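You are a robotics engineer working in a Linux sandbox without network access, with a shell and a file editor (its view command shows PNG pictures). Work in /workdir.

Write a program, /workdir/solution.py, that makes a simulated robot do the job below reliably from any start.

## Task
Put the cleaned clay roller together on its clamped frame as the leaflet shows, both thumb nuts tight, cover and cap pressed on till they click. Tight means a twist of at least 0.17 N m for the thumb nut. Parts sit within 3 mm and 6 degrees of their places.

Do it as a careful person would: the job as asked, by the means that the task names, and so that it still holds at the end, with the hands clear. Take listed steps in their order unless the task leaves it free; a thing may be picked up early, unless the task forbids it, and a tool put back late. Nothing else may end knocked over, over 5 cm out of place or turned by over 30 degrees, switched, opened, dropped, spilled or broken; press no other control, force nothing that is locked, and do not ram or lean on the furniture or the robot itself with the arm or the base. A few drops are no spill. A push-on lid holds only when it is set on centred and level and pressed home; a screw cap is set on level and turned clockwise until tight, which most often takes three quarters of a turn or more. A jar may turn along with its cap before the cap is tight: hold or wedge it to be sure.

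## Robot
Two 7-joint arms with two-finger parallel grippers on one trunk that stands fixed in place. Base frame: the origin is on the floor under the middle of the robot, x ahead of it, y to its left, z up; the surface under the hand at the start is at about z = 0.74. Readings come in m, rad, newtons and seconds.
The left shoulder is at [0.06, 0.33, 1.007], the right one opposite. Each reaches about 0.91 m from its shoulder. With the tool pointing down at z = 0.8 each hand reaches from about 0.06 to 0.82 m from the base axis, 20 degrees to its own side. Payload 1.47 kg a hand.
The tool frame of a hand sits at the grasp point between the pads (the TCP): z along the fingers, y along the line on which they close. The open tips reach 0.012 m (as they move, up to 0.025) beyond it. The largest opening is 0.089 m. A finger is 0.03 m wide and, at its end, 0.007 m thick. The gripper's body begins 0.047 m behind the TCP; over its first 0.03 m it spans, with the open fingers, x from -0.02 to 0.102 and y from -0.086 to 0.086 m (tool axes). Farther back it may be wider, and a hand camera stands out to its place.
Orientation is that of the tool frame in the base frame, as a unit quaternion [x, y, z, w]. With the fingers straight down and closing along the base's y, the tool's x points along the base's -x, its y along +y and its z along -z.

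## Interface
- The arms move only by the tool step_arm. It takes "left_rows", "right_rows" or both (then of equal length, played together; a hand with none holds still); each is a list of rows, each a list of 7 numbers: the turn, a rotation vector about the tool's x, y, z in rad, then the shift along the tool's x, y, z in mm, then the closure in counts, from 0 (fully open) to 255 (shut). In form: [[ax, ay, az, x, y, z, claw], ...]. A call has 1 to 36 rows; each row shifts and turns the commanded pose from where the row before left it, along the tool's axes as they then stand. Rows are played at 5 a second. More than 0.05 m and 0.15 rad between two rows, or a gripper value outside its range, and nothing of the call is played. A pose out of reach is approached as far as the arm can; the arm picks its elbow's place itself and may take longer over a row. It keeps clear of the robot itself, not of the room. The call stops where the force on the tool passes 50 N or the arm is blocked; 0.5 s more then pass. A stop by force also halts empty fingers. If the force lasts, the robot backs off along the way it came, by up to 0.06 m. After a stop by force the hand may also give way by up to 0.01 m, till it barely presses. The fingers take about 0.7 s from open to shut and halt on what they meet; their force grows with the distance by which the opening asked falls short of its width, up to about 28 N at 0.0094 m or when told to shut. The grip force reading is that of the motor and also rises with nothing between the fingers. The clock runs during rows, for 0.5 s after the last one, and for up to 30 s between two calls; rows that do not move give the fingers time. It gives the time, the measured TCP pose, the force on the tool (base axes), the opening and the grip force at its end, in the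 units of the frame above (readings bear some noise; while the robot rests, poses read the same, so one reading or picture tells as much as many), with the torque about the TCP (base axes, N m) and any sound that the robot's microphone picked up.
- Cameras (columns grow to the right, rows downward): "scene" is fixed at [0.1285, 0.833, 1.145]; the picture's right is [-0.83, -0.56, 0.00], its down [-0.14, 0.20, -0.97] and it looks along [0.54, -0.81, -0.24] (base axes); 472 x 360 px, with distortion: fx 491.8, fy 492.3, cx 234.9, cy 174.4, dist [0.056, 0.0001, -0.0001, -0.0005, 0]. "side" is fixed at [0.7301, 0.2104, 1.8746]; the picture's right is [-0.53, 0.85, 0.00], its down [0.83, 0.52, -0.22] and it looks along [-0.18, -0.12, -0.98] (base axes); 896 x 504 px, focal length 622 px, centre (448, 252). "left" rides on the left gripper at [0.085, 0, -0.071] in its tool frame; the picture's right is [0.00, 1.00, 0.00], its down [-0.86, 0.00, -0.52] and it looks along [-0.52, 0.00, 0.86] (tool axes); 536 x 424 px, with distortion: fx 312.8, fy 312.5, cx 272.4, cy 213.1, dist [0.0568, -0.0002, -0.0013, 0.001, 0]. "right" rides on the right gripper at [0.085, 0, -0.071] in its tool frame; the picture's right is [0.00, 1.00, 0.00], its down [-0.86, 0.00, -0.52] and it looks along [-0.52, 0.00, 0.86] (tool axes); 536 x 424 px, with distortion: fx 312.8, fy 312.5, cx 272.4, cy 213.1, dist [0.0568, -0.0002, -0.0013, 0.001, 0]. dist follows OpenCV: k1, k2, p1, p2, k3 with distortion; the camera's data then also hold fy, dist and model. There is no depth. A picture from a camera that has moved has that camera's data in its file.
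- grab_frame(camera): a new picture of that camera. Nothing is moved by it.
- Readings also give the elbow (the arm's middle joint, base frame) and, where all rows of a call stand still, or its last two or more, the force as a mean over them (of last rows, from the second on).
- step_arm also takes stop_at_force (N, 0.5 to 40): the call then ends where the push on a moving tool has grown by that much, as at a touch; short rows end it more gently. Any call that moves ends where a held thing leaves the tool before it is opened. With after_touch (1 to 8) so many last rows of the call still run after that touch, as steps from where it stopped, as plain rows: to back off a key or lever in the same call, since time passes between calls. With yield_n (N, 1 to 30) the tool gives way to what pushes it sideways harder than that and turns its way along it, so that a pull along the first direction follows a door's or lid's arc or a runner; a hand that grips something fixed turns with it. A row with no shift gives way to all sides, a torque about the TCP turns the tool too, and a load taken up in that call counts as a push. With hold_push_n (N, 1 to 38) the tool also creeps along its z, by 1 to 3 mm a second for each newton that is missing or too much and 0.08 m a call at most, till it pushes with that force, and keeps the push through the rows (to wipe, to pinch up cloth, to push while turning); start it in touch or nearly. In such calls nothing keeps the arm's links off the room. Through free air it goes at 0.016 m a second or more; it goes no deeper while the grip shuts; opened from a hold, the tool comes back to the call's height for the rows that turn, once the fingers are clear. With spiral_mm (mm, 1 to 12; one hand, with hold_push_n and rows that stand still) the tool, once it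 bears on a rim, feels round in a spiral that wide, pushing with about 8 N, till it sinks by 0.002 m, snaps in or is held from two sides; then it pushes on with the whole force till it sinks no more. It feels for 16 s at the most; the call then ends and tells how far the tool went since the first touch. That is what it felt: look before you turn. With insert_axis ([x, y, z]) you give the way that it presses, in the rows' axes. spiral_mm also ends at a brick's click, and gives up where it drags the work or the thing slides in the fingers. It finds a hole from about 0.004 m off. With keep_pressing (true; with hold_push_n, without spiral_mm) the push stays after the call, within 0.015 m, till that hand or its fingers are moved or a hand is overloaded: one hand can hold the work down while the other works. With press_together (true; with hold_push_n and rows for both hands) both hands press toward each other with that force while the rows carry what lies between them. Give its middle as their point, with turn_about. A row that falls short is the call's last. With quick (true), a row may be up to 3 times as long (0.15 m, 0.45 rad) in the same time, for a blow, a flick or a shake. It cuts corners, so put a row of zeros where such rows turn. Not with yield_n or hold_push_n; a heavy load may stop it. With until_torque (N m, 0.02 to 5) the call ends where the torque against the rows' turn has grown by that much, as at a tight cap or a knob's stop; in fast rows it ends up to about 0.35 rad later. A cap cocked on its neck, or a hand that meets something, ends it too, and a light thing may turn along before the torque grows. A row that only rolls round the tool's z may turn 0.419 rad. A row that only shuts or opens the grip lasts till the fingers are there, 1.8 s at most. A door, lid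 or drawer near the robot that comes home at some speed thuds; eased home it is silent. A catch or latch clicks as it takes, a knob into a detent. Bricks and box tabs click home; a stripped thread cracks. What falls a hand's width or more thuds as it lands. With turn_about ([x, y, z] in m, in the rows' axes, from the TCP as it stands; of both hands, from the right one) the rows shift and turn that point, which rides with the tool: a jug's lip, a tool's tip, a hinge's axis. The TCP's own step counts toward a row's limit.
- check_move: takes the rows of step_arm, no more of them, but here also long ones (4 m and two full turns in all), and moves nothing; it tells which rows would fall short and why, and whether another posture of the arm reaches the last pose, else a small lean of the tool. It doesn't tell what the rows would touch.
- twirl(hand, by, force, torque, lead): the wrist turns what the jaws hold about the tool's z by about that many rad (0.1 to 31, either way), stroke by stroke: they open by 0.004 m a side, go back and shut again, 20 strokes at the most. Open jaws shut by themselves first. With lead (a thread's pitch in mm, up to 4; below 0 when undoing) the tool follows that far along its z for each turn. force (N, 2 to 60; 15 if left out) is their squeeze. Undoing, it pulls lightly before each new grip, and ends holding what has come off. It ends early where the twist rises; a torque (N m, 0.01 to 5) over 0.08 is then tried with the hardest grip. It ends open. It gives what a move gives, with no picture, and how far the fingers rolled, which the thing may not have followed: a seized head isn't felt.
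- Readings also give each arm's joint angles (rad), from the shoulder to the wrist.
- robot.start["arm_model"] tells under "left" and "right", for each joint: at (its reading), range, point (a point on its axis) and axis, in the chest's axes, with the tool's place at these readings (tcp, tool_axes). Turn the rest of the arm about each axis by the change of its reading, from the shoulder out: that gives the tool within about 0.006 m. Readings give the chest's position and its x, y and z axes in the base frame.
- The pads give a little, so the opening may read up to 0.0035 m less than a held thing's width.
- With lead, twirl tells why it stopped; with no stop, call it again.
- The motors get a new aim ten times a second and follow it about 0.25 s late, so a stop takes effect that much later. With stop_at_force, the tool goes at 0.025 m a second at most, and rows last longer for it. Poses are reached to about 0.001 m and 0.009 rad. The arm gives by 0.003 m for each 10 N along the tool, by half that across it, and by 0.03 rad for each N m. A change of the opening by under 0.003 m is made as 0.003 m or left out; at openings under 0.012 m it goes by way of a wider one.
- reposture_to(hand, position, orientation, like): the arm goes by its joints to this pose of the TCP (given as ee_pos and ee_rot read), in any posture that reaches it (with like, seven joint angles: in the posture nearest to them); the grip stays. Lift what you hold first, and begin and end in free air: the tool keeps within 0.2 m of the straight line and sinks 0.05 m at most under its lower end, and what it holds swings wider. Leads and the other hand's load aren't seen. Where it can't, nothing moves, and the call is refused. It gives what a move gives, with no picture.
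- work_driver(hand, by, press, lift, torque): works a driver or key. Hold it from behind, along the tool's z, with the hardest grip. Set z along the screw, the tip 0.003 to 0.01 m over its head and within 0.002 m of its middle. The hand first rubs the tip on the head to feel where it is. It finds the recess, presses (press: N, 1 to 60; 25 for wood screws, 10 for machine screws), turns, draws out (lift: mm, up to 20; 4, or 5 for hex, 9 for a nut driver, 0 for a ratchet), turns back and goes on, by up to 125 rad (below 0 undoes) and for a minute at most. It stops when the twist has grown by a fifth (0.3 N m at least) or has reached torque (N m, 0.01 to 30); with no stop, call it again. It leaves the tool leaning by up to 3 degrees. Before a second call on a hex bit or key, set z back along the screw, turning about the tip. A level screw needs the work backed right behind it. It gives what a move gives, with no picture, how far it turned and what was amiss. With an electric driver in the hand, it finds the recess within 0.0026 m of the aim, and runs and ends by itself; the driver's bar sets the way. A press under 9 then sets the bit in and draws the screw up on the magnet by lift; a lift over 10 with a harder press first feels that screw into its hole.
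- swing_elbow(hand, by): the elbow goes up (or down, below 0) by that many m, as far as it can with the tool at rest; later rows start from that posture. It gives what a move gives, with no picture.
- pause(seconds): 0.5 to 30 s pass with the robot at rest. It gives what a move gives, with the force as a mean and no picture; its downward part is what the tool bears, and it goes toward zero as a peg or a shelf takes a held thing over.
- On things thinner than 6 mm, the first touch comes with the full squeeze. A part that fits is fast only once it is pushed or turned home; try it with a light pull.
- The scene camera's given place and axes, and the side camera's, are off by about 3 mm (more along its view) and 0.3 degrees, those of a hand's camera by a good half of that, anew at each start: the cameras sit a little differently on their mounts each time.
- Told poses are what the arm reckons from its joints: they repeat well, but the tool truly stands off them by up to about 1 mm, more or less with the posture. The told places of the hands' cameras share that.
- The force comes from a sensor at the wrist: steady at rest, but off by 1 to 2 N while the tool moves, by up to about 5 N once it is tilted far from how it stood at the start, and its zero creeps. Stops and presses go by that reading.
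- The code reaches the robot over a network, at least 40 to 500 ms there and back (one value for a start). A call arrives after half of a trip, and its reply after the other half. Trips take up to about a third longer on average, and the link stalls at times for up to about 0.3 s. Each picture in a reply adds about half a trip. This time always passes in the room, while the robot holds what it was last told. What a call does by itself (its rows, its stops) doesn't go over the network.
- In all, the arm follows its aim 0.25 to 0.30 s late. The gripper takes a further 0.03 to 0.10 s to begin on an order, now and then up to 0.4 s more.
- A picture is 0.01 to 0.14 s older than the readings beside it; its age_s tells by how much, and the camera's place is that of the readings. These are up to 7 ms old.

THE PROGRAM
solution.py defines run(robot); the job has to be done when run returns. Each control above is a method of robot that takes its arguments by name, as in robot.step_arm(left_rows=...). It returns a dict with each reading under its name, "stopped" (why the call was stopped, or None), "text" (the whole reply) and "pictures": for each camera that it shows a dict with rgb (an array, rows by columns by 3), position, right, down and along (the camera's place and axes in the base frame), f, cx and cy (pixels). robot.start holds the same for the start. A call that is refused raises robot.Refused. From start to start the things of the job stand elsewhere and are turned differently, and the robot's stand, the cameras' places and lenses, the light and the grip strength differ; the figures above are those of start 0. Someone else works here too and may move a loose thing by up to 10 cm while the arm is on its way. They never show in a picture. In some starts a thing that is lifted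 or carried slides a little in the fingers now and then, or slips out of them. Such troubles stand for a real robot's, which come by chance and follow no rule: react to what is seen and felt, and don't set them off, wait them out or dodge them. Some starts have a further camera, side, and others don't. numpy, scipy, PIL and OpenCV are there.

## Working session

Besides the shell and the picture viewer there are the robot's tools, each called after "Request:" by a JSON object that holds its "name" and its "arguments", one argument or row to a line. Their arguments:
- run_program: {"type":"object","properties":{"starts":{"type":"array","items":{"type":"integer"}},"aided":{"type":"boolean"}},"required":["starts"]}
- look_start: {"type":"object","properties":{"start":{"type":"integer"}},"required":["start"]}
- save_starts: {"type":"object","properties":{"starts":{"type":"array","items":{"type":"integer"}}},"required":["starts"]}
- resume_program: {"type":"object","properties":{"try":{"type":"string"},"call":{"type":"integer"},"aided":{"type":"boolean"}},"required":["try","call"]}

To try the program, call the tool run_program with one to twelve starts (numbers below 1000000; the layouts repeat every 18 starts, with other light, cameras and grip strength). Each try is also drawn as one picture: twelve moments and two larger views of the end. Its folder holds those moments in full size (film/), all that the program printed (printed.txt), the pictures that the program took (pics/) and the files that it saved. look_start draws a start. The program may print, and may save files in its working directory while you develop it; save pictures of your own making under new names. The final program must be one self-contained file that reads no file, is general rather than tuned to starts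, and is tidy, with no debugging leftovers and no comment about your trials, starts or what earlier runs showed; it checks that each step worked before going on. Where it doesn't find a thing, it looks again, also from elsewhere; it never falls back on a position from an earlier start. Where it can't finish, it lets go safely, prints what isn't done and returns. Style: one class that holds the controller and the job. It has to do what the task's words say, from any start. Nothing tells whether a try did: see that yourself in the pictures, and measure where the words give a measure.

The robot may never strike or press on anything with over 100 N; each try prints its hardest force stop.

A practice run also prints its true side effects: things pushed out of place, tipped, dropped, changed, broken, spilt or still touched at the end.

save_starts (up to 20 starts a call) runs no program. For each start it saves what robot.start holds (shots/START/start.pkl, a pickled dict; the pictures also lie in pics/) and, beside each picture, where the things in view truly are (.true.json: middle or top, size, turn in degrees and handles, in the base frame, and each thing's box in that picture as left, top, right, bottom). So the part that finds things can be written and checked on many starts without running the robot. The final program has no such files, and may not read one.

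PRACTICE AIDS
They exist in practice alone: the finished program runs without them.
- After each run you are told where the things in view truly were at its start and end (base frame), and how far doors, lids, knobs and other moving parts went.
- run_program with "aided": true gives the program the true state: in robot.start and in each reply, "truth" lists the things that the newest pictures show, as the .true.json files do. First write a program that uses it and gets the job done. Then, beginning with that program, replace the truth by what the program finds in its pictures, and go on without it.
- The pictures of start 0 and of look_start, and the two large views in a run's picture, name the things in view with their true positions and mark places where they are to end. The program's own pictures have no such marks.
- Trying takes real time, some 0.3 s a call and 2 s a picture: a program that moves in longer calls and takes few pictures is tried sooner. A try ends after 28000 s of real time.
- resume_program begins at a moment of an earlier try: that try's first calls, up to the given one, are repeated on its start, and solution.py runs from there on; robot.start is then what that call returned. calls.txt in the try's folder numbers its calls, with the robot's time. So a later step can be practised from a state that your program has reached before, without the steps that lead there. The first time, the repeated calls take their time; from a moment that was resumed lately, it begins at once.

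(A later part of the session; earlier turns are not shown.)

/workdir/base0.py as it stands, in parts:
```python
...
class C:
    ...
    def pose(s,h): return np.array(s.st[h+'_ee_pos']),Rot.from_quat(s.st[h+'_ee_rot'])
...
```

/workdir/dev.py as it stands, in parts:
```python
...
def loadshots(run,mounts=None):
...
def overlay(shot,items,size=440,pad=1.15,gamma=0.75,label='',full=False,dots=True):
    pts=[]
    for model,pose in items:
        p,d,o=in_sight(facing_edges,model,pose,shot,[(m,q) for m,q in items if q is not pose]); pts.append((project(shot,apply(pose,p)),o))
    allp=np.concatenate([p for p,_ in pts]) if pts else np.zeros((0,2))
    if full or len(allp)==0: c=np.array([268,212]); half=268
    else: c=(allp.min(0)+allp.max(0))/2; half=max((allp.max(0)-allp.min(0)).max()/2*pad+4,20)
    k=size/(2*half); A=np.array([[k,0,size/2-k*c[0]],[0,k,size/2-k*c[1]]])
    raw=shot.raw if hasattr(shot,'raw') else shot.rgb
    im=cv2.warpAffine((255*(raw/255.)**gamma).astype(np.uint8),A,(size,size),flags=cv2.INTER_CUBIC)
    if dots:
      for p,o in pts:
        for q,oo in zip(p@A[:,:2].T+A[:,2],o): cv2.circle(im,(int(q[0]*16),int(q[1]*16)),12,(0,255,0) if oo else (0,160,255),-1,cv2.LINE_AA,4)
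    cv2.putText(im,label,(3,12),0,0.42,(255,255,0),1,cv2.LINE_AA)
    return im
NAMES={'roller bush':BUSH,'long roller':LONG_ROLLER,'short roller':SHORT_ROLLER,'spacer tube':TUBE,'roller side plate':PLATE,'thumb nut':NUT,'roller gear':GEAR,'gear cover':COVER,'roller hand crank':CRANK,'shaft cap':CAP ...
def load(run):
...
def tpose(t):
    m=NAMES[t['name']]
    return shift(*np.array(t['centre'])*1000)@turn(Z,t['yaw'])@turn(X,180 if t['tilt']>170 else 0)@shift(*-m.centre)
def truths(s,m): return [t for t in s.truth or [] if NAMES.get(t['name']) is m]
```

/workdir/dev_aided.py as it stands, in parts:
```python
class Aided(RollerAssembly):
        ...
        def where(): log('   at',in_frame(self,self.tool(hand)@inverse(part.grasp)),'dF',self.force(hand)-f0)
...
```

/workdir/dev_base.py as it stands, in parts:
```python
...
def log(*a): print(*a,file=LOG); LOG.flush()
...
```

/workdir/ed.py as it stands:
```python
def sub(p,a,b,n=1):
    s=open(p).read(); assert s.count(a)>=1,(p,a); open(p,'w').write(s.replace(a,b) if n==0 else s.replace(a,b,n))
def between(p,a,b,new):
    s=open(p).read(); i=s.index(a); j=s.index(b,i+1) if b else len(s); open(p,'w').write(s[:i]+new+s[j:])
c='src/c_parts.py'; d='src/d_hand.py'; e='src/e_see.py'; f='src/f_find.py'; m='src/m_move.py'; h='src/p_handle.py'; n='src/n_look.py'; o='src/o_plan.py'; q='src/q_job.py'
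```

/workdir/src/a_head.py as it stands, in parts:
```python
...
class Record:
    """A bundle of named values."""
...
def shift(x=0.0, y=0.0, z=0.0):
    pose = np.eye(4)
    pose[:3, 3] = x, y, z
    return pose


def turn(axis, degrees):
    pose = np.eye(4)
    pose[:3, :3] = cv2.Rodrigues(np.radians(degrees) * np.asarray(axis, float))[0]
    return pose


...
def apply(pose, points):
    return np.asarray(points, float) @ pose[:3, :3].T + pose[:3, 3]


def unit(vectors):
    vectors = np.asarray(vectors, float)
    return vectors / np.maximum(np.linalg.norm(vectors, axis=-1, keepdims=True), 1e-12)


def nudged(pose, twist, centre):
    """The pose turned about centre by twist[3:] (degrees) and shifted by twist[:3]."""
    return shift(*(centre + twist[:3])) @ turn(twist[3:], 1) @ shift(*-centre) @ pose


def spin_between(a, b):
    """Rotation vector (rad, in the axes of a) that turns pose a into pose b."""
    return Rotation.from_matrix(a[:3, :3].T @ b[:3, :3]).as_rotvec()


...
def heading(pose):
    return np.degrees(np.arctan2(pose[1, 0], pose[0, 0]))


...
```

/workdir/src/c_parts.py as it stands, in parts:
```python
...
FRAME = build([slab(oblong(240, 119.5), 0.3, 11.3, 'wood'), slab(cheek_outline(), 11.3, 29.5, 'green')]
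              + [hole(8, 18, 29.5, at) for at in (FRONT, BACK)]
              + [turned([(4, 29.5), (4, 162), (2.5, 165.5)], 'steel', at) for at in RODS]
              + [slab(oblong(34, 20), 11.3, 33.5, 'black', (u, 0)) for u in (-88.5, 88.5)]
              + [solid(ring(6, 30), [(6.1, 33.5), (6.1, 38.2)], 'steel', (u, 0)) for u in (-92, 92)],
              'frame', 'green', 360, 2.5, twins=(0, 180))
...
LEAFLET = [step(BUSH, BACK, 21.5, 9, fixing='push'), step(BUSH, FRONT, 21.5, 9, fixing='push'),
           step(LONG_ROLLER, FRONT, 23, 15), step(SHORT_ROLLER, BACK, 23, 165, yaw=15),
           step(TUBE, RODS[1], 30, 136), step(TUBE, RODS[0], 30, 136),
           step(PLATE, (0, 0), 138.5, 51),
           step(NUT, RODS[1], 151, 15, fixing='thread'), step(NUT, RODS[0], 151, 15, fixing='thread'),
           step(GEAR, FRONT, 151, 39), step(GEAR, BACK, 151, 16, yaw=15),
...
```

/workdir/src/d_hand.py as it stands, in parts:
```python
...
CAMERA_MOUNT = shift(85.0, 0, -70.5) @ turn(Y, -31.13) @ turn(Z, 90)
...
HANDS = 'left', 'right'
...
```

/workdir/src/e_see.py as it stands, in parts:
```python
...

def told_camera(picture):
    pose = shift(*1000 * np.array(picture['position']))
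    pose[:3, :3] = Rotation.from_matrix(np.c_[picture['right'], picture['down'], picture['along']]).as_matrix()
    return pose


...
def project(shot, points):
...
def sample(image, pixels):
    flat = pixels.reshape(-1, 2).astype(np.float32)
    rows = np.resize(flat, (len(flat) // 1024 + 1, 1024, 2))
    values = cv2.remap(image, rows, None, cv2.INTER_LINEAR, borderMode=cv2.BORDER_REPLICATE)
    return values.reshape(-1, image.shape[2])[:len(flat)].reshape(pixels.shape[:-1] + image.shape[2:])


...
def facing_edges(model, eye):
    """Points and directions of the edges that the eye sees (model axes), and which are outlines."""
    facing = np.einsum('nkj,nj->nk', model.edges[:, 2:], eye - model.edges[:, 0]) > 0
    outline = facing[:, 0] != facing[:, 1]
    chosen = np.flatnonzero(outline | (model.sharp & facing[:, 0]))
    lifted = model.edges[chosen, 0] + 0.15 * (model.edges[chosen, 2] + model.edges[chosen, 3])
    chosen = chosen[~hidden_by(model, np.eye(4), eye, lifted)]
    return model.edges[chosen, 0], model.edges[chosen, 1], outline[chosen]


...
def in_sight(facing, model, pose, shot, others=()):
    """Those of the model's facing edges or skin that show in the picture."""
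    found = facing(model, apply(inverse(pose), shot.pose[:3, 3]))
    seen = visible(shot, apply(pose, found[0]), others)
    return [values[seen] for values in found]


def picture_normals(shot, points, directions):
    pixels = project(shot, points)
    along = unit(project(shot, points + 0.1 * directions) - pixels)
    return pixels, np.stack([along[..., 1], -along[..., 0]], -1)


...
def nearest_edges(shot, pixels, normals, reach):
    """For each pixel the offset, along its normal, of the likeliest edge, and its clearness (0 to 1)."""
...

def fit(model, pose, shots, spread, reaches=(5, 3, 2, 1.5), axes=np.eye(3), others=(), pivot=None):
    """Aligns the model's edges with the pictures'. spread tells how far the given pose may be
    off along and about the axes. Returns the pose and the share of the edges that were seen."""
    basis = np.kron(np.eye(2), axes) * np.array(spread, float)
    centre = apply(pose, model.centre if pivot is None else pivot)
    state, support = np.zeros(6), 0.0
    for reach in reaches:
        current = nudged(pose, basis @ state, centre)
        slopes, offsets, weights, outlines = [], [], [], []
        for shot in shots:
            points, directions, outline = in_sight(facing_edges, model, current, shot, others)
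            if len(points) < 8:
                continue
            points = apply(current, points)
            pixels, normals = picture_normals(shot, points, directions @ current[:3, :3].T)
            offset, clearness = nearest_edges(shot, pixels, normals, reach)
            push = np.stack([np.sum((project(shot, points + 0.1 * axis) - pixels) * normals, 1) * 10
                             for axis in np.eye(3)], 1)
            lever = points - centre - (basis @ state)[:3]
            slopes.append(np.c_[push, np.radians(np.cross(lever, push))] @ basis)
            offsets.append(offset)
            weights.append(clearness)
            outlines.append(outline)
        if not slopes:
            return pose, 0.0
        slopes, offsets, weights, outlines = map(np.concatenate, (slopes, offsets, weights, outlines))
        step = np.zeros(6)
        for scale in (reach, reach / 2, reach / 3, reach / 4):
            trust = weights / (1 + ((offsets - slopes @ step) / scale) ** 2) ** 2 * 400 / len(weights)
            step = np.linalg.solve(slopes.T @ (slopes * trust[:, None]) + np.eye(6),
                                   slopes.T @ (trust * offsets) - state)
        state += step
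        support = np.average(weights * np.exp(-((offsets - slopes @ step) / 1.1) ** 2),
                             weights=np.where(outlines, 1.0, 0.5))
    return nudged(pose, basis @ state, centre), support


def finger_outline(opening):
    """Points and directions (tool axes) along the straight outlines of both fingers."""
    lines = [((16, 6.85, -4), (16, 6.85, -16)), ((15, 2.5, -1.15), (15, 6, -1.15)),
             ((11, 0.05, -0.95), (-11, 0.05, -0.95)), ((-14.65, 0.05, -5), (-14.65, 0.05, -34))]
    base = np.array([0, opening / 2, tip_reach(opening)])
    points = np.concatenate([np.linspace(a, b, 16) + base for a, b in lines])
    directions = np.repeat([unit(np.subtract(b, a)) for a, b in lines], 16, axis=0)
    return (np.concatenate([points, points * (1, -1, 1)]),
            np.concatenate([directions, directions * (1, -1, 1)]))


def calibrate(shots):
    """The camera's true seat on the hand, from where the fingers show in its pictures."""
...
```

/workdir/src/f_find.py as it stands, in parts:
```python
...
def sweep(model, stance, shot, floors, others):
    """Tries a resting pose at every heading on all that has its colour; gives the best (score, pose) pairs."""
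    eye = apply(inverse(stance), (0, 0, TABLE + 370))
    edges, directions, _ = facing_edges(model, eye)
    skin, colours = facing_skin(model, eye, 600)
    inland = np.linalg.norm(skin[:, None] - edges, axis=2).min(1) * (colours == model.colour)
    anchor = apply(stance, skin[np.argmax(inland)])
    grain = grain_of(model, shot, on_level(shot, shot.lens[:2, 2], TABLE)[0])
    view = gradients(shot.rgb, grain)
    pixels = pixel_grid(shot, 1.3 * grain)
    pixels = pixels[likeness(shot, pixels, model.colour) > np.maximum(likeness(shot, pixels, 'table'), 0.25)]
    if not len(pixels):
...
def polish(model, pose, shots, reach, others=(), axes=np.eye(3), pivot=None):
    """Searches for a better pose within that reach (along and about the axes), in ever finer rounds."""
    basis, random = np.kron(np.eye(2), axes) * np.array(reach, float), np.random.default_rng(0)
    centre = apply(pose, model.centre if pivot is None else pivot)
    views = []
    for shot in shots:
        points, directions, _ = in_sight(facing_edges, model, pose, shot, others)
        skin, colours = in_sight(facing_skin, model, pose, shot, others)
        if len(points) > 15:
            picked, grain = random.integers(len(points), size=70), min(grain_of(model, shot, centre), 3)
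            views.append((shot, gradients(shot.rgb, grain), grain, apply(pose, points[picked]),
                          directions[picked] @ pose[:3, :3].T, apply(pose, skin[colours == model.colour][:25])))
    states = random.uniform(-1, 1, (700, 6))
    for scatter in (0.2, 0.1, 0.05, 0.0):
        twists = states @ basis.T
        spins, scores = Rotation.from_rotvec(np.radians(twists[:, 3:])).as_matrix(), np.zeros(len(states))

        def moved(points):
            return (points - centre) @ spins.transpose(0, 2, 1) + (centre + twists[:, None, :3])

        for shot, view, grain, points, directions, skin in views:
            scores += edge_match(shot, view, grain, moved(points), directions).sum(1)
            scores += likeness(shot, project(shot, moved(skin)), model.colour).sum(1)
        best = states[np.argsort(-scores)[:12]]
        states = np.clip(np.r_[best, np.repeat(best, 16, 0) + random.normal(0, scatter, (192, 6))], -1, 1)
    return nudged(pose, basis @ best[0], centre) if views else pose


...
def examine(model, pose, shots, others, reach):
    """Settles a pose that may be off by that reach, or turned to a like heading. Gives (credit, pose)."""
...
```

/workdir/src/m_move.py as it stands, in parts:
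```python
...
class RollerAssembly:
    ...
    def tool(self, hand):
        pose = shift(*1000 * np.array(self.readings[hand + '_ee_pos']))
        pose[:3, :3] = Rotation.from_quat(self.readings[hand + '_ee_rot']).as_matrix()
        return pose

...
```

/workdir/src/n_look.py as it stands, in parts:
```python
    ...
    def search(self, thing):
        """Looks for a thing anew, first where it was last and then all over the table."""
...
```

View /tmp/v.png

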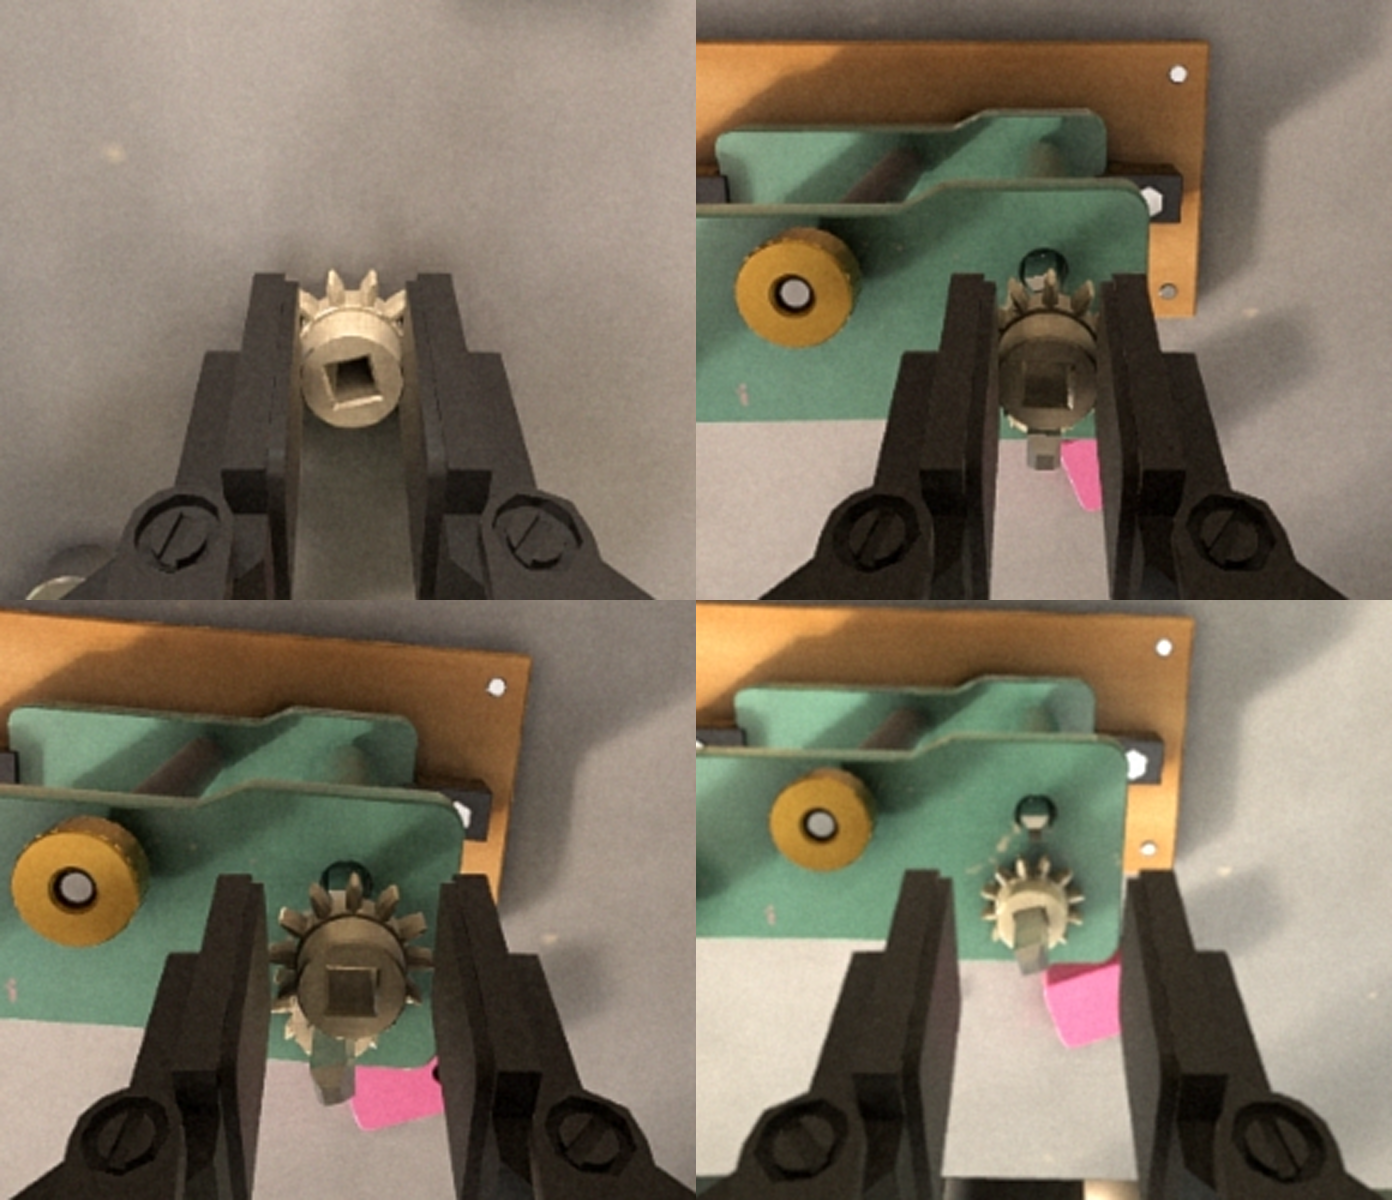

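```bash
cd /workdir && cat > t_cal2.py <<'E'
# reference calibration from all shots of a run (frame + fingers), against finger-only variants
from dev import *
import sys
np.set_printoptions(precision=2,suppress=True,linewidth=200)
SP=np.array([1.6,1.6,1.6,0.16,0.16,0.16])
def seat(st): return nudged(CAMERA_MOUNT,st[:6]*SP,CAMERA_MOUNT[:3,3])
def finger_marks(shots,state,reach):
    cam=Record(pose=seat(state),lens=shots[0].lens,dist=shots[0].dist); out=[]
    for s in shots:
        p,d=finger_outline(s.opening); px,n=picture_normals(cam,p,d)
        off,cl=nearest_edges(s,px,n,reach); found=px+off[:,None]*n
        a,b=[sample(s.rgb,found+k*n).max(1) for k in (-2.5,2.5)]
        out.append((p,found,n*np.sign(b-a)[:,None],cl*(np.minimum(a,b)<0.6*np.maximum(a,b))))
    return [np.concatenate(v) for v in zip(*out)]
def fingers(shots,w,sw):
    st=np.zeros(7)
    for reach in (14,9,5,3,2):
        p,f,n,c=finger_marks(shots,st,reach)
        def res(x):
            cam=Record(pose=seat(x),lens=shots[0].lens,dist=shots[0].dist)
            r=(np.sum((project(cam,p)-f)*n,1)+x[6]*sw)
            r=r/np.sqrt(1+(r/(reach/3))**2)**(0.5 if reach>5 else 1)
            return np.r_[r*c*w/np.sqrt(len(shots)),x]
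        st=least_squares(res,st).x
    return st
def joint(shots,fshots,frame,st0,others,w=0.6,sw=0.5):
    FS=np.array([3,3,1,0.1,0.1,0.5]); c0=frame[:3,3]
    st=np.r_[st0,np.zeros(6)]
    for reach in (9,6,4,3,2,2):
        p,f,n,c=finger_marks(fshots,st,min(reach,3)); F=nudged(frame,st[7:]*FS,c0); marks=[]
        for s in shots:
            s.pose=s.tool@seat(st); pts,d,o=in_sight(facing_edges,FRAME,F,s,s.others)[:3]
            if len(pts)<150: continue
            px,nn=picture_normals(s,apply(F,pts),d@F[:3,:3].T); off,cl=nearest_edges(s,px,nn,reach)
            marks.append((s,pts,px+off[:,None]*nn,nn,cl*np.sqrt(6/len(pts))))
        def res(x):
            M=seat(x); cam=Record(pose=M,lens=shots[0].lens,dist=shots[0].dist)
            rob=lambda r:r/np.sqrt(1+(r/(reach/2))**2)
            out=[rob(np.sum((project(cam,p)-f)*n,1)+x[6]*sw)*c*w/np.sqrt(len(fshots)),x]
            F=nudged(frame,x[7:]*FS,c0)
            for s,pts,fo,nn,cl in marks:
                cam.pose=s.tool@M; out.append(rob(np.sum((project(cam,apply(F,pts))-fo)*nn,1))*cl)
            return np.concatenate(out)
        st=least_squares(res,st,max_nfev=6).x
    return st,len(marks),nudged(frame,st[7:]*FS,c0)
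def err(A,B):
    return np.array([(apply(A,(0,0,d))-apply(B,(0,0,d)))@B[:3,:3] for d in (110,200,380)])
if __name__=='__main__':
  for run in sys.argv[1:]:
    S=load(run); M=pickle.load(open(f'runs/{run}/mounts.pkl','rb'))
    L=open(f'runs/{run}/log.txt').read(); import re
    xy=eval(re.search(r"\('frame', (\[.*?\])\)",L)[1])
    frame=max((examine(FRAME,shift(*xy)@turn(Z,y),S[3:7],[],6) for y in (-90,-80,-100,-70,-110)),key=lambda p:p[0])[1]
    for s in S: s.others=[(NAMES[t['name']],tpose(t)) for t in s.truth or [] if t['name'] in NAMES and t['tilt']<10]
    for h in HANDS:
        mine=[s for s in S if s.hand==h]; sv=[s for s in S[:10] if s.hand==h]
        st0=fingers(sv,0.3,0.5)
        st,n,F=joint(mine[:45],sv,frame,st0,[]); R=seat(st)
        print(run,h,n,'ref',st[:6]*SP,f'swell {st[6]*.5:.2f}','frame',F[:3,3],f'{heading(F):.2f}')
        for name,A in (('old',M[h]),('w.6',seat(fingers(sv,.6,0.5))),('w.3',seat(st0)),('w2',seat(fingers(sv,2,0.5))),('w.3/0',seat(fingers(sv,.3,0)))):
            print('    ',name,*err(A,R))
        sys.stdout.flush()
E
(OMP_NUM_THREADS=1 python3 t_cal2.py 016_start{1,17,4} > /tmp/c1.txt 2>&1 &  OMP_NUM_THREADS=1 python3 t_cal2.py 016_start{5,10} 015_start7 > /tmp/c2.txt 2>&1; wait); cat /tmp/c1.txt /tmp/c2.txt
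```

```text
016_start1 left 34 ref [-1.38 -1.57  1.08  0.01 -0.08 -0.22] swell -0.36 frame [593.48  93.6  738.42] -90.12
     old [ 0.07 -0.25 -0.15] [ 0.09 -1.28 -0.15] [ 0.11 -3.33 -0.16]
     w.6 [ 0.15 -0.06  0.06] [-0.06 -0.19  0.06] [-0.49 -0.46  0.06]
     w.3 [ 0.2  -0.11 -0.01] [-0.01 -0.24 -0.01] [-0.43 -0.51 -0.01]
     w2 [ 0.11 -0.05  0.08] [-0.03 -0.19  0.08] [-0.31 -0.49  0.08]
     w.3/0 [ 0.21 -0.18 -0.01] [ 0.   -0.31 -0.01] [-0.41 -0.58 -0.01]
016_start1 right 7 ref [-0.36 -1.32  2.73  0.03  0.02  0.05] swell 0.21 frame [593.15  93.39 740.02] -90.03
     old [0.89 0.3  1.63] [ 1.01 -0.64  1.62] [ 1.24 -2.51  1.62]
     w.6 [0.89 0.47 1.85] [0.96 0.44 1.85] [1.09 0.36 1.85]
     w.3 [-0.27 -0.19 -1.65] [-0.24 -0.21 -1.65] [-0.2  -0.24 -1.65]
     w2 [0.9  0.47 1.89] [0.99 0.38 1.89] [1.18 0.2  1.89]
     w.3/0 [-0.29 -0.2  -1.62] [-0.27 -0.21 -1.62] [-0.23 -0.25 -1.62]
016_start17 left 28 ref [-0.07 -0.74 -1.3  -0.12 -0.07 -0.05] swell -0.23 frame [644.54  94.69 739.1 ] -89.98
     old [-0.12 -0.13 -0.15] [ 0.19 -0.94 -0.16] [ 0.8  -2.56 -0.17]
     w.6 [ 0.01 -0.03  0.06] [-0.18 -0.11  0.06] [-0.57 -0.28  0.06]
     w.3 [ 0.02 -0.08  0.17] [-0.2  -0.16  0.17] [-0.62 -0.33  0.17]
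     w2 [-0.02  0.03 -0.01] [-0.06 -0.05 -0.01] [-0.15 -0.2  -0.01]
     w.3/0 [ 0.03 -0.08  0.21] [-0.18 -0.17  0.21] [-0.61 -0.34  0.21]
016_start17 right 13 ref [ 0.46  1.35 -1.18 -0.18  0.04  0.03] swell -0.23 frame [644.75  94.47 739.91] -89.90
     old [ 0.06 -0.15 -0.33] [-0.16 -1.3  -0.34] [-0.59 -3.59 -0.35]
     w.6 [-0.01  0.03  0.07] [-0.14  0.1   0.07] [-0.4   0.24  0.07]
     w.3 [-0.06 -0.    0.18] [-0.21  0.07  0.18] [-0.51  0.22  0.18]
     w2 [0.05 0.03 0.02] [-0.08  0.06  0.02] [-0.32  0.13  0.02]
     w.3/0 [-0.07  0.01  0.25] [-0.22  0.08  0.25] [-0.52  0.23  0.25]
016_start5 left 26 ref [-2.46 -0.68  2.73 -0.05 -0.05 -0.18] swell -0.20 frame [544.79  -6.   739.31] -89.96
     old [-0.05 -0.15 -0.12] [-0.05 -0.87 -0.13] [-0.04 -2.31 -0.13]
     w.6 [ 0.06 -0.01 -0.04] [-0.18 -0.1  -0.04] [-0.66 -0.29 -0.04]
     w.3 [ 1.31 -0.56 -2.89] [ 1.12 -0.64 -2.89] [ 0.74 -0.8  -2.89]
     w2 [-0.01 -0.03  0.05] [-0.16 -0.12  0.05] [-0.46 -0.31  0.04]
     w.3/0 [ 1.29 -0.55 -2.95] [ 1.1  -0.63 -2.95] [ 0.72 -0.78 -2.95]
016_start5 right 19 ref [ 0.1   0.17  0.52 -0.12  0.09  0.01] swell 0.02 frame [545.4   -5.06 740.21] -89.86
     old [-0.01  0.03  0.1 ] [-0.09  0.15  0.1 ] [-0.25  0.39  0.1 ]
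     w.6 [-0.01  0.03  0.1 ] [-0.14  0.15  0.1 ] [-0.39  0.39  0.1 ]
     w.3 [-0.03  0.05  0.06] [-0.17  0.17  0.06] [-0.45  0.42  0.06]
     w2 [-0.01  0.02  0.1 ] [-0.1  0.1  0.1] [-0.29  0.26  0.1 ]
     w.3/0 [-0.03  0.04  0.07] [-0.17  0.17  0.07] [-0.45  0.41  0.07]
016_start10 left 25 ref [-1.26 -0.29  0.76 -0.04 -0.02 -0.09] swell -0.12 frame [645.27  44.17 739.76] -89.96
     old [ 0.01 -0.05  0.05] [-0.04 -0.19  0.05] [-0.13 -0.47  0.05]
     w.6 [0.03 0.01 0.02] [-0.09 -0.01  0.02] [-0.35 -0.05  0.02]
     w.3 [ 0.05 -0.01 -0.02] [-0.08 -0.03 -0.02] [-0.34 -0.07 -0.02]
     w2 [0.02 0.02 0.04] [-0.06  0.01  0.04] [-0.22 -0.01  0.04]
     w.3/0 [ 0.05 -0.05  0.01] [-0.08 -0.08  0.01] [-0.35 -0.12  0.01]
016_start10 right 16 ref [ 1.89 -1.64 -1.89 -0.04 -0.09 -0.05] swell 0.02 frame [644.6   43.96 739.77] -89.97
     old [-0.02 -0.   -0.08] [-0.08 -0.12 -0.08] [-0.2  -0.35 -0.08]
     w.6 [ 0.04 -0.01 -0.02] [-0.11 -0.15 -0.02] [-0.4  -0.41 -0.02]
     w.3 [1.18 0.44 2.46] [1.06 0.29 2.46] [ 0.83 -0.    2.46]
     w2 [ 0.01 -0.01 -0.07] [-0.1  -0.13 -0.07] [-0.3  -0.38 -0.07]
     w.3/0 [1.19 0.37 2.51] [1.08 0.22 2.51] [ 0.85 -0.08  2.51]
015_start7 left 20 ref [-0.47  1.22 -1.66 -0.1   0.06 -0.07] swell -0.11 frame [494.71 -55.33 739.28] -90.02
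     old [ 0.06 -0.05  0.17] [0.09 0.05 0.17] [0.14 0.23 0.17]
     w.6 [ 0.06 -0.06  0.2 ] [-0.04  0.07  0.2 ] [-0.24  0.33  0.2 ]
     w.3 [ 0.01 -0.1   0.3 ] [-0.11  0.03  0.3 ] [-0.37  0.28  0.3 ]
     w2 [ 0.07 -0.05  0.18] [0.05 0.09 0.18] [0.01 0.35 0.18]
     w.3/0 [ 0.01 -0.09  0.29] [-0.11  0.04  0.28] [-0.37  0.29  0.28]
015_start7 right 27 ref [ 1.14 -0.25  0.42 -0.13  0.12  0.19] swell -0.03 frame [494.73 -55.9  739.66] -90.00
     old [-0.03  0.01  0.11] [0.05 0.16 0.11] [0.19 0.47 0.11]
     w.6 [-0.07  0.03  0.11] [-0.03  0.18  0.11] [0.03 0.49 0.11]
     w.3 [-0.13  0.09  0.08] [-0.13  0.25  0.08] [-0.14  0.55  0.08]
     w2 [-0.03  0.01  0.1 ] [0.04 0.16 0.1 ] [0.18 0.44 0.1 ]
     w.3/0 [-0.13  0.07  0.09] [-0.13  0.22  0.09] [-0.14  0.53  0.09]
```

```bash
cd /workdir && cat > /tmp/e1.py <<'E'
from ed import *
between(e,'def calibrate(shots):',None,'''def calibrate(shots):
    """The camera's true seat on the hand, from where the fingers show in its pictures.
    The last unknown is by how many pixels the lens's blur makes them look thinner."""
    spread = np.array([1.6, 1.6, 1.6, 0.16, 0.16, 0.16, 0.5])
    outlines = [finger_outline(shot.opening) for shot in shots]

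    def camera(values):
        return Record(pose=nudged(CAMERA_MOUNT, values[:6], CAMERA_MOUNT[:3, 3]), lens=shots[0].lens,
                      dist=shots[0].dist)

    def misfit(values, points, found, normals, weights, scale):
        errors = np.sum((project(camera(values), points) - found) * normals, 1) + values[6]
        return np.r_[1.5 * weights * errors / np.sqrt(len(shots) * np.hypot(1, errors / scale)), values / spread]

    values = np.zeros(7)
    for reach in (14, 9, 5, 3, 2, 2):
        marks = []
        for shot, (points, directions) in zip(shots, outlines):
            pixels, normals = picture_normals(camera(values), points, directions)
            offsets, clearness = nearest_edges(shot, pixels, normals, reach)
            found = pixels + offsets[:, None] * normals
            before, after = (sample(shot.rgb, found + side * normals).max(1) for side in (-2.5, 2.5))
            dark_on_light = np.minimum(before, after) < 0.6 * np.maximum(before, after)
            marks.append((points, found, normals * np.sign(after - before)[:, None], clearness * dark_on_light))
        values = least_squares(misfit, values, args=(*map(np.concatenate, zip(*marks)), reach / 8)).x
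    return camera(values).pose
''')
E
python3 /tmp/e1.py 2>&1 || PYTHONPATH=. python3 /tmp/e1.py; rm -f runs/*/mounts.pkl; cat > t_cal3.py <<'E'
from t_cal2 import *
import glob
for r in sorted(glob.glob('runs/01[0-6]_*/shots.pkl')):
    run=r.split('/')[1]
    P=loadshots(run)[:10]
    for h in HANDS:
        sv=[s for s in P if s.hand==h]
        if len(sv)<4: continue
        A=calibrate(sv); B=seat(fingers(sv,2,.5))
        cam=Record(pose=A,lens=sv[0].lens,dist=sv[0].dist); p,d=finger_outline(sv[0].opening); px,n=picture_normals(cam,p,d)
        o=np.array([nearest_edges(s,px,n,3) for s in sv]); q=np.mean(o[:,1]*(abs(o[:,0])<0.8))
        print(run,h,(A-CAMERA_MOUNT)[:3,3],np.degrees(spin_between(CAMERA_MOUNT,A)),f'q {q:.2f} diff {np.abs(err(A,B)).max():.2f}')
E
OMP_NUM_THREADS=1 python3 t_cal3.py
```

```text
010_start19 left [-0.67 -0.45  1.91] [ 0.02 -0.01 -0.14] q 0.87 diff 0.10
010_start19 right [0.19 0.31 1.16] [ 0.02 -0.03 -0.18] q 0.89 diff 0.01
010_start20 left [-0.61 -0.46  0.28] [ 0.  -0.   0.1] q 0.91 diff 0.07
010_start20 right [-2.47  1.14  1.66] [-0.01 -0.05 -0.12] q 0.88 diff 0.17
010_start21 left [-0.67  0.49 -0.46] [-0.    0.03  0.01] q 0.90 diff 0.06
010_start21 right [-1.31  0.48  1.04] [-0.01 -0.    0.03] q 0.90 diff 0.10
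010_start22 left [-2.63  1.96  1.35] [-0.02  0.04 -0.03] q 0.82 diff 0.03
010_start22 right [ 1.16 -0.36 -1.48] [-0.   -0.02 -0.11] q 0.92 diff 0.08
010_start23 left [ 0.82  0.25 -3.86] [-0.03  0.01 -0.02] q 0.84 diff 0.08
010_start23 right [-1.93  1.32  3.1 ] [ 0.02 -0.02 -0.16] q 0.87 diff 0.07
010_start26 left [-2.08 -1.87  1.6 ] [-0.01 -0.06  0.01] q 0.86 diff 0.04
010_start26 right [-0.35  0.63 -1.39] [-0.02 -0.05 -0.06] q 0.88 diff 0.18
010_start28 left [ 0.98  2.62 -1.18] [0.01 0.05 0.02] q 0.86 diff 0.07
010_start28 right [ 2.35  1.26 -0.84] [0.   0.04 0.13] q 0.90 diff 0.05
010_start29 left [-0.97  0.23  0.66] [-0.    0.01 -0.05] q 0.91 diff 0.02
010_start29 right [-2.35  1.1   1.49] [-0.01  0.01 -0.01] q 0.90 diff 0.04
011_start30 left [-1.12  0.08 -0.73] [-0.05  0.04  0.15] q 0.85 diff 0.12
011_start30 right [-1.63  0.53  2.58] [ 0.04 -0.02 -0.11] q 0.91 diff 0.10
011_start31 left [ 1.58 -0.06  0.79] [ 0.01  0.03 -0.12] q 0.85 diff 0.17
011_start31 right [ 1.8  -0.47 -3.3 ] [-0.03 -0.02  0.09] q 0.86 diff 0.06
011_start32 left [ 0.9  -0.12 -2.51] [-0.02  0.04 -0.07] q 0.94 diff 0.17
011_start32 right [-1.1  -1.93  1.08] [ 0.01 -0.04 -0.11] q 0.91 diff 0.05
011_start33 left [-3.42  1.07  2.78] [-0.03  0.1   0.04] q 0.84 diff 0.27
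011_start33 right [-0.39 -0.65 -0.65] [-0.01 -0.02 -0.  ] q 0.83 diff 0.02
011_start34 left [-0.73 -1.    0.99] [0.02 0.   0.03] q 0.88 diff 0.07
011_start34 right [0.34 1.48 0.18] [-0.    0.02  0.  ] q 0.85 diff 0.03
011_start35 left [-2.98 -0.35  3.18] [-0.    0.01  0.1 ] q 0.83 diff 0.06
011_start35 right [0.36 0.13 0.16] [-0.01  0.03  0.05] q 0.85 diff 0.08
011_start42 left [-1.12 -0.84  1.88] [0.01 0.   0.03] q 0.84 diff 0.03
011_start42 right [-0.97  0.37  1.45] [ 0.02 -0.01 -0.15] q 0.94 diff 0.08
012_start7 left [-0.39  1.38 -1.41] [-0.03  0.08  0.08] q 0.90 diff 0.09
012_start7 right [ 1.23 -0.34  0.6 ] [0.02 0.04 0.19] q 0.95 diff 0.05
013_start10 left [-1.31 -0.13  0.78] [-0.01  0.01 -0.03] q 0.91 diff 0.08
013_start10 right [ 1.79 -1.47 -2.04] [-0.01 -0.02 -0.03] q 0.86 diff 0.05
013_start17 left [-0.16 -0.6  -1.4 ] [-0.02  0.06 -0.  ] q 0.87 diff 0.24
013_start17 right [ 0.48  1.54 -1.14] [0.   0.06 0.14] q 0.83 diff 0.06
013_start4 left [ 2.01 -1.7   0.14] [ 0.02 -0.01 -0.07] q 0.86 diff 0.13
013_start4 right [-2.57 -0.62  1.33] [-0.03 -0.08 -0.11] q 0.94 diff 0.13
013_start7 left [-0.39  1.38 -1.41] [-0.03  0.08  0.08] q 0.89 diff 0.10
013_start7 right [ 1.23 -0.34  0.61] [0.02 0.04 0.19] q 0.96 diff 0.04
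014_start0 left [ 1.94 -0.27 -2.13] [-0.    0.07  0.07] q 0.89 diff 0.18
014_start0 right [-1.   -0.34  1.94] [ 0.01 -0.02 -0.09] q 0.84 diff 0.02
014_start17 left [-0.15 -0.59 -1.39] [-0.02  0.06  0.01] q 0.87 diff 0.22
014_start17 right [ 0.49  1.54 -1.15] [0.   0.06 0.14] q 0.83 diff 0.05
014_start7 left [-0.39  1.36 -1.4 ] [-0.03  0.08  0.07] q 0.89 diff 0.12
014_start7 right [ 1.24 -0.34  0.6 ] [0.02 0.04 0.19] q 0.96 diff 0.05
015_start0 left [ 1.94 -0.27 -2.13] [-0.    0.07  0.07] q 0.89 diff 0.17
015_start0 right [-1.   -0.35  1.94] [ 0.01 -0.02 -0.09] q 0.84 diff 0.03
015_start7 left [-0.39  1.37 -1.41] [-0.03  0.08  0.08] q 0.90 diff 0.10
015_start7 right [ 1.23 -0.34  0.6 ] [0.03 0.04 0.19] q 0.95 diff 0.06
016_start0 left [ 1.95 -0.27 -2.15] [-0.    0.07  0.07] q 0.87 diff 0.18
016_start0 right [-1.   -0.34  1.93] [ 0.01 -0.02 -0.08] q 0.85 diff 0.02
016_start1 left [-1.52 -1.22  1.08] [ 0.   -0.01 -0.07] q 0.84 diff 0.12
016_start1 right [-1.81 -0.53  4.08] [0.05 0.   0.04] q 0.86 diff 0.10
016_start10 left [-1.31 -0.13  0.78] [-0.01  0.01 -0.03] q 0.91 diff 0.08
016_start10 right [ 1.79 -1.47 -2.03] [-0.01 -0.02 -0.03] q 0.86 diff 0.06
016_start17 left [-0.17 -0.59 -1.37] [-0.02  0.05  0.01] q 0.88 diff 0.21
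016_start17 right [ 0.48  1.54 -1.14] [0.01 0.06 0.14] q 0.82 diff 0.07
016_start2 left [-0.77  0.33 -1.03] [-0.02  0.02 -0.08] q 0.85 diff 0.07
016_start2 right [ 0.96  1.16 -3.14] [-0.03  0.03 -0.01] q 0.89 diff 0.14
016_start3 left [0.92 0.44 0.88] [ 0.02  0.05 -0.02] q 0.90 diff 0.16
016_start3 right [ 0.74 -0.62 -0.73] [-0.01  0.   -0.02] q 0.88 diff 0.05
016_start4 left [ 2.02 -1.71  0.14] [ 0.01 -0.01 -0.07] q 0.85 diff 0.10
016_start4 right [-2.56 -0.62  1.33] [-0.03 -0.08 -0.12] q 0.94 diff 0.10
016_start5 left [-2.55 -0.42  2.71] [ 0.01  0.01 -0.12] q 0.90 diff 0.14
016_start5 right [0.14 0.29 0.67] [0.02 0.03 0.04] q 0.87 diff 0.08
```

```bash
cd /workdir && cat > /tmp/e1.py <<'E'
from ed import *
sub(e,'''    """Points and directions of the edges that the eye sees (model axes), and which are outlines."""''',
'''    """Points, directions and outward normals of the edges that the eye sees (model axes), and which are outlines."""''')
sub(e,'''    return model.edges[chosen, 0], model.edges[chosen, 1], outline[chosen]''',
'''    return model.edges[chosen, 0], model.edges[chosen, 1], unit(model.edges[chosen, 2:].sum(1)), outline[chosen]''')
between(e,'def fit(','def finger_outline','''def fit(model, pose, shots, spread, reaches=(5, 3, 2, 1.5), axes=np.eye(3), others=(), pivot=None):
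    """Aligns the model's edges with the pictures'. spread tells how far the given pose may be off along and about
    the axes; blur and bevels may also swell or shrink the part. Returns the pose and the share of edges seen."""
    basis = np.c_[np.kron(np.eye(2), axes) * np.array(spread, float), np.zeros(6)]
    centre = apply(pose, model.centre if pivot is None else pivot)
    state, support = np.zeros(7), 0.0
    for reach in reaches:
        current = nudged(pose, basis @ state, centre)
        slopes, offsets, weights, outlines = [], [], [], []
        for shot in shots:
            points, directions, outward, outline = in_sight(facing_edges, model, current, shot, others)
            if len(points) < 8:
                continue
            points, swell = apply(current, points + SWELL * state[6] * outward), SWELL * outward @ current[:3, :3].T
            pixels, normals = picture_normals(shot, points, directions @ current[:3, :3].T)
            offset, clearness = nearest_edges(shot, pixels, normals, reach)
            push = np.stack([np.sum((project(shot, points + 0.1 * axis) - pixels) * normals, 1) * 10
                             for axis in np.eye(3)], 1)
            lever = points - centre - (basis @ state)[:3]
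            slopes.append(np.c_[np.c_[push, np.radians(np.cross(lever, push))] @ basis[:, :6], np.sum(push * swell, 1)])
            offsets.append(offset)
            weights.append(clearness)
            outlines.append(outline)
        if not slopes:
            return pose, 0.0
        slopes, offsets, weights, outlines = map(np.concatenate, (slopes, offsets, weights, outlines))
        step = np.zeros(7)
        for scale in (reach, reach / 2, reach / 3, reach / 4):
            trust = weights / (1 + ((offsets - slopes @ step) / scale) ** 2) ** 2 * EVIDENCE / len(weights)
            step = np.linalg.solve(slopes.T @ (slopes * trust[:, None]) + np.eye(7),
                                   slopes.T @ (trust * offsets) - state)
        state += step
        support = np.average(weights * np.exp(-((offsets - slopes @ step) / 1.1) ** 2),
                             weights=np.where(outlines, 1.0, 0.5))
    return nudged(pose, basis @ state, centre), support


''')
sub(e,'''def told_camera(''','''SWELL = 0.15
EVIDENCE = 400


def told_camera(''')
sub(f,'edges, directions, _ = facing_edges','edges, directions, *_ = facing_edges')
sub(f,'points, directions, _ = in_sight','points, directions, *_ = in_sight')
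sub('dev.py','p,d,o=in_sight','p,d,_,o=in_sight')
E
PYTHONPATH=. python3 /tmp/e1.py; cat > mkcases.py <<'E'
# collects in-hand / seat cases from aided runs
from dev import *
import sys,re
def cases(run):
    S=load(run); L=open(f'runs/{run}/log.txt').read().split('\n'); out=[]; k=None; first=None
    for l in L:
        mm=re.match(r'#\d+ snap (\d+) ',l)
        if mm: k=int(mm[1]); continue
        if l.startswith('====='): step=LEAFLET[int(l.split()[1])]; first=None
        kind=l.split()[0] if l.startswith('  ') and l.split() else ''
        if kind in('inhand','seated','recheck'):
            s=S[k]; T=truths(s,step.model)
            if not T: continue
            t=min(T,key=lambda t:np.linalg.norm(np.array(t['centre'])*1000-s.tool[:3,3]))
            if kind=='inhand':
                kind='carried' if first is not None else 'gripped'; first=k
            out.append(Record(run=run,k=k,kind=kind,step=step,shot=s,t=t,pose=tpose(t)))
    return S,out
RUNS=['014_start0','014_start17','014_start7','015_start7']+[f'016_start{n}' for n in (0,1,2,3,4,5,10,17)]
E
cat > t_fit.py <<'E'
from mkcases import *
import dev
np.set_printoptions(precision=2,suppress=True,linewidth=200)
C=[c for r in RUNS for c in cases(r)[1] if c.t['tilt']<4 and c.kind!='recheck']
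print(len(C))
for sw,ev in eval(sys.argv[1]):
    dev.SWELL,dev.EVIDENCE=sw,ev; R={}
    rng=np.random.default_rng(0)
    for c in C:
        m=c.step.model; across=c.shot.tool[:3,1]; level=unit(np.cross(across,Z)); axes=np.c_[level,across,np.cross(level,across)]
        others=[(NAMES[t['name']],tpose(t)) for t in c.shot.truth if t['name'] in NAMES and t is not c.t and t['tilt']<5 and np.linalg.norm(np.array(t['centre'])*1000-c.pose[:3,3])<150]
        P,su=fit(m,shift(*rng.normal(0,.5,3))@c.pose,[c.shot],(1,.5,2,.3,1.2,3*bool(m.symmetry)) if c.kind!='seated' else (1,1,1.5,1,1,3*bool(m.symmetry)),axes=axes,others=others)
        R.setdefault((m.name),[]).append([*(apply(P,m.centre)-apply(c.pose,m.centre))@axes*(1,1,np.sign(axes[2,2])),su])
    print('swell',sw,'evidence',ev)
    for k,v in R.items(): v=np.array(v); print(f'   {k:14}',len(v),'mean',v.mean(0),'sd',v.std(0)[:3],'max',np.abs(v).max(0)[:3],f'minsup {v[:,3].min():.2f}')
E
OMP_NUM_THREADS=1 python3 t_fit.py "[(0,400),(.15,400),(.4,400),(.2,100),(.3,30)]"
```

```text
bash:  5700 Killed                     OMP_NUM_THREADS=1 python3 t_fit.py "[(0,400),(.15,400),(.4,400),(.2,100),(.3,30)]"
```

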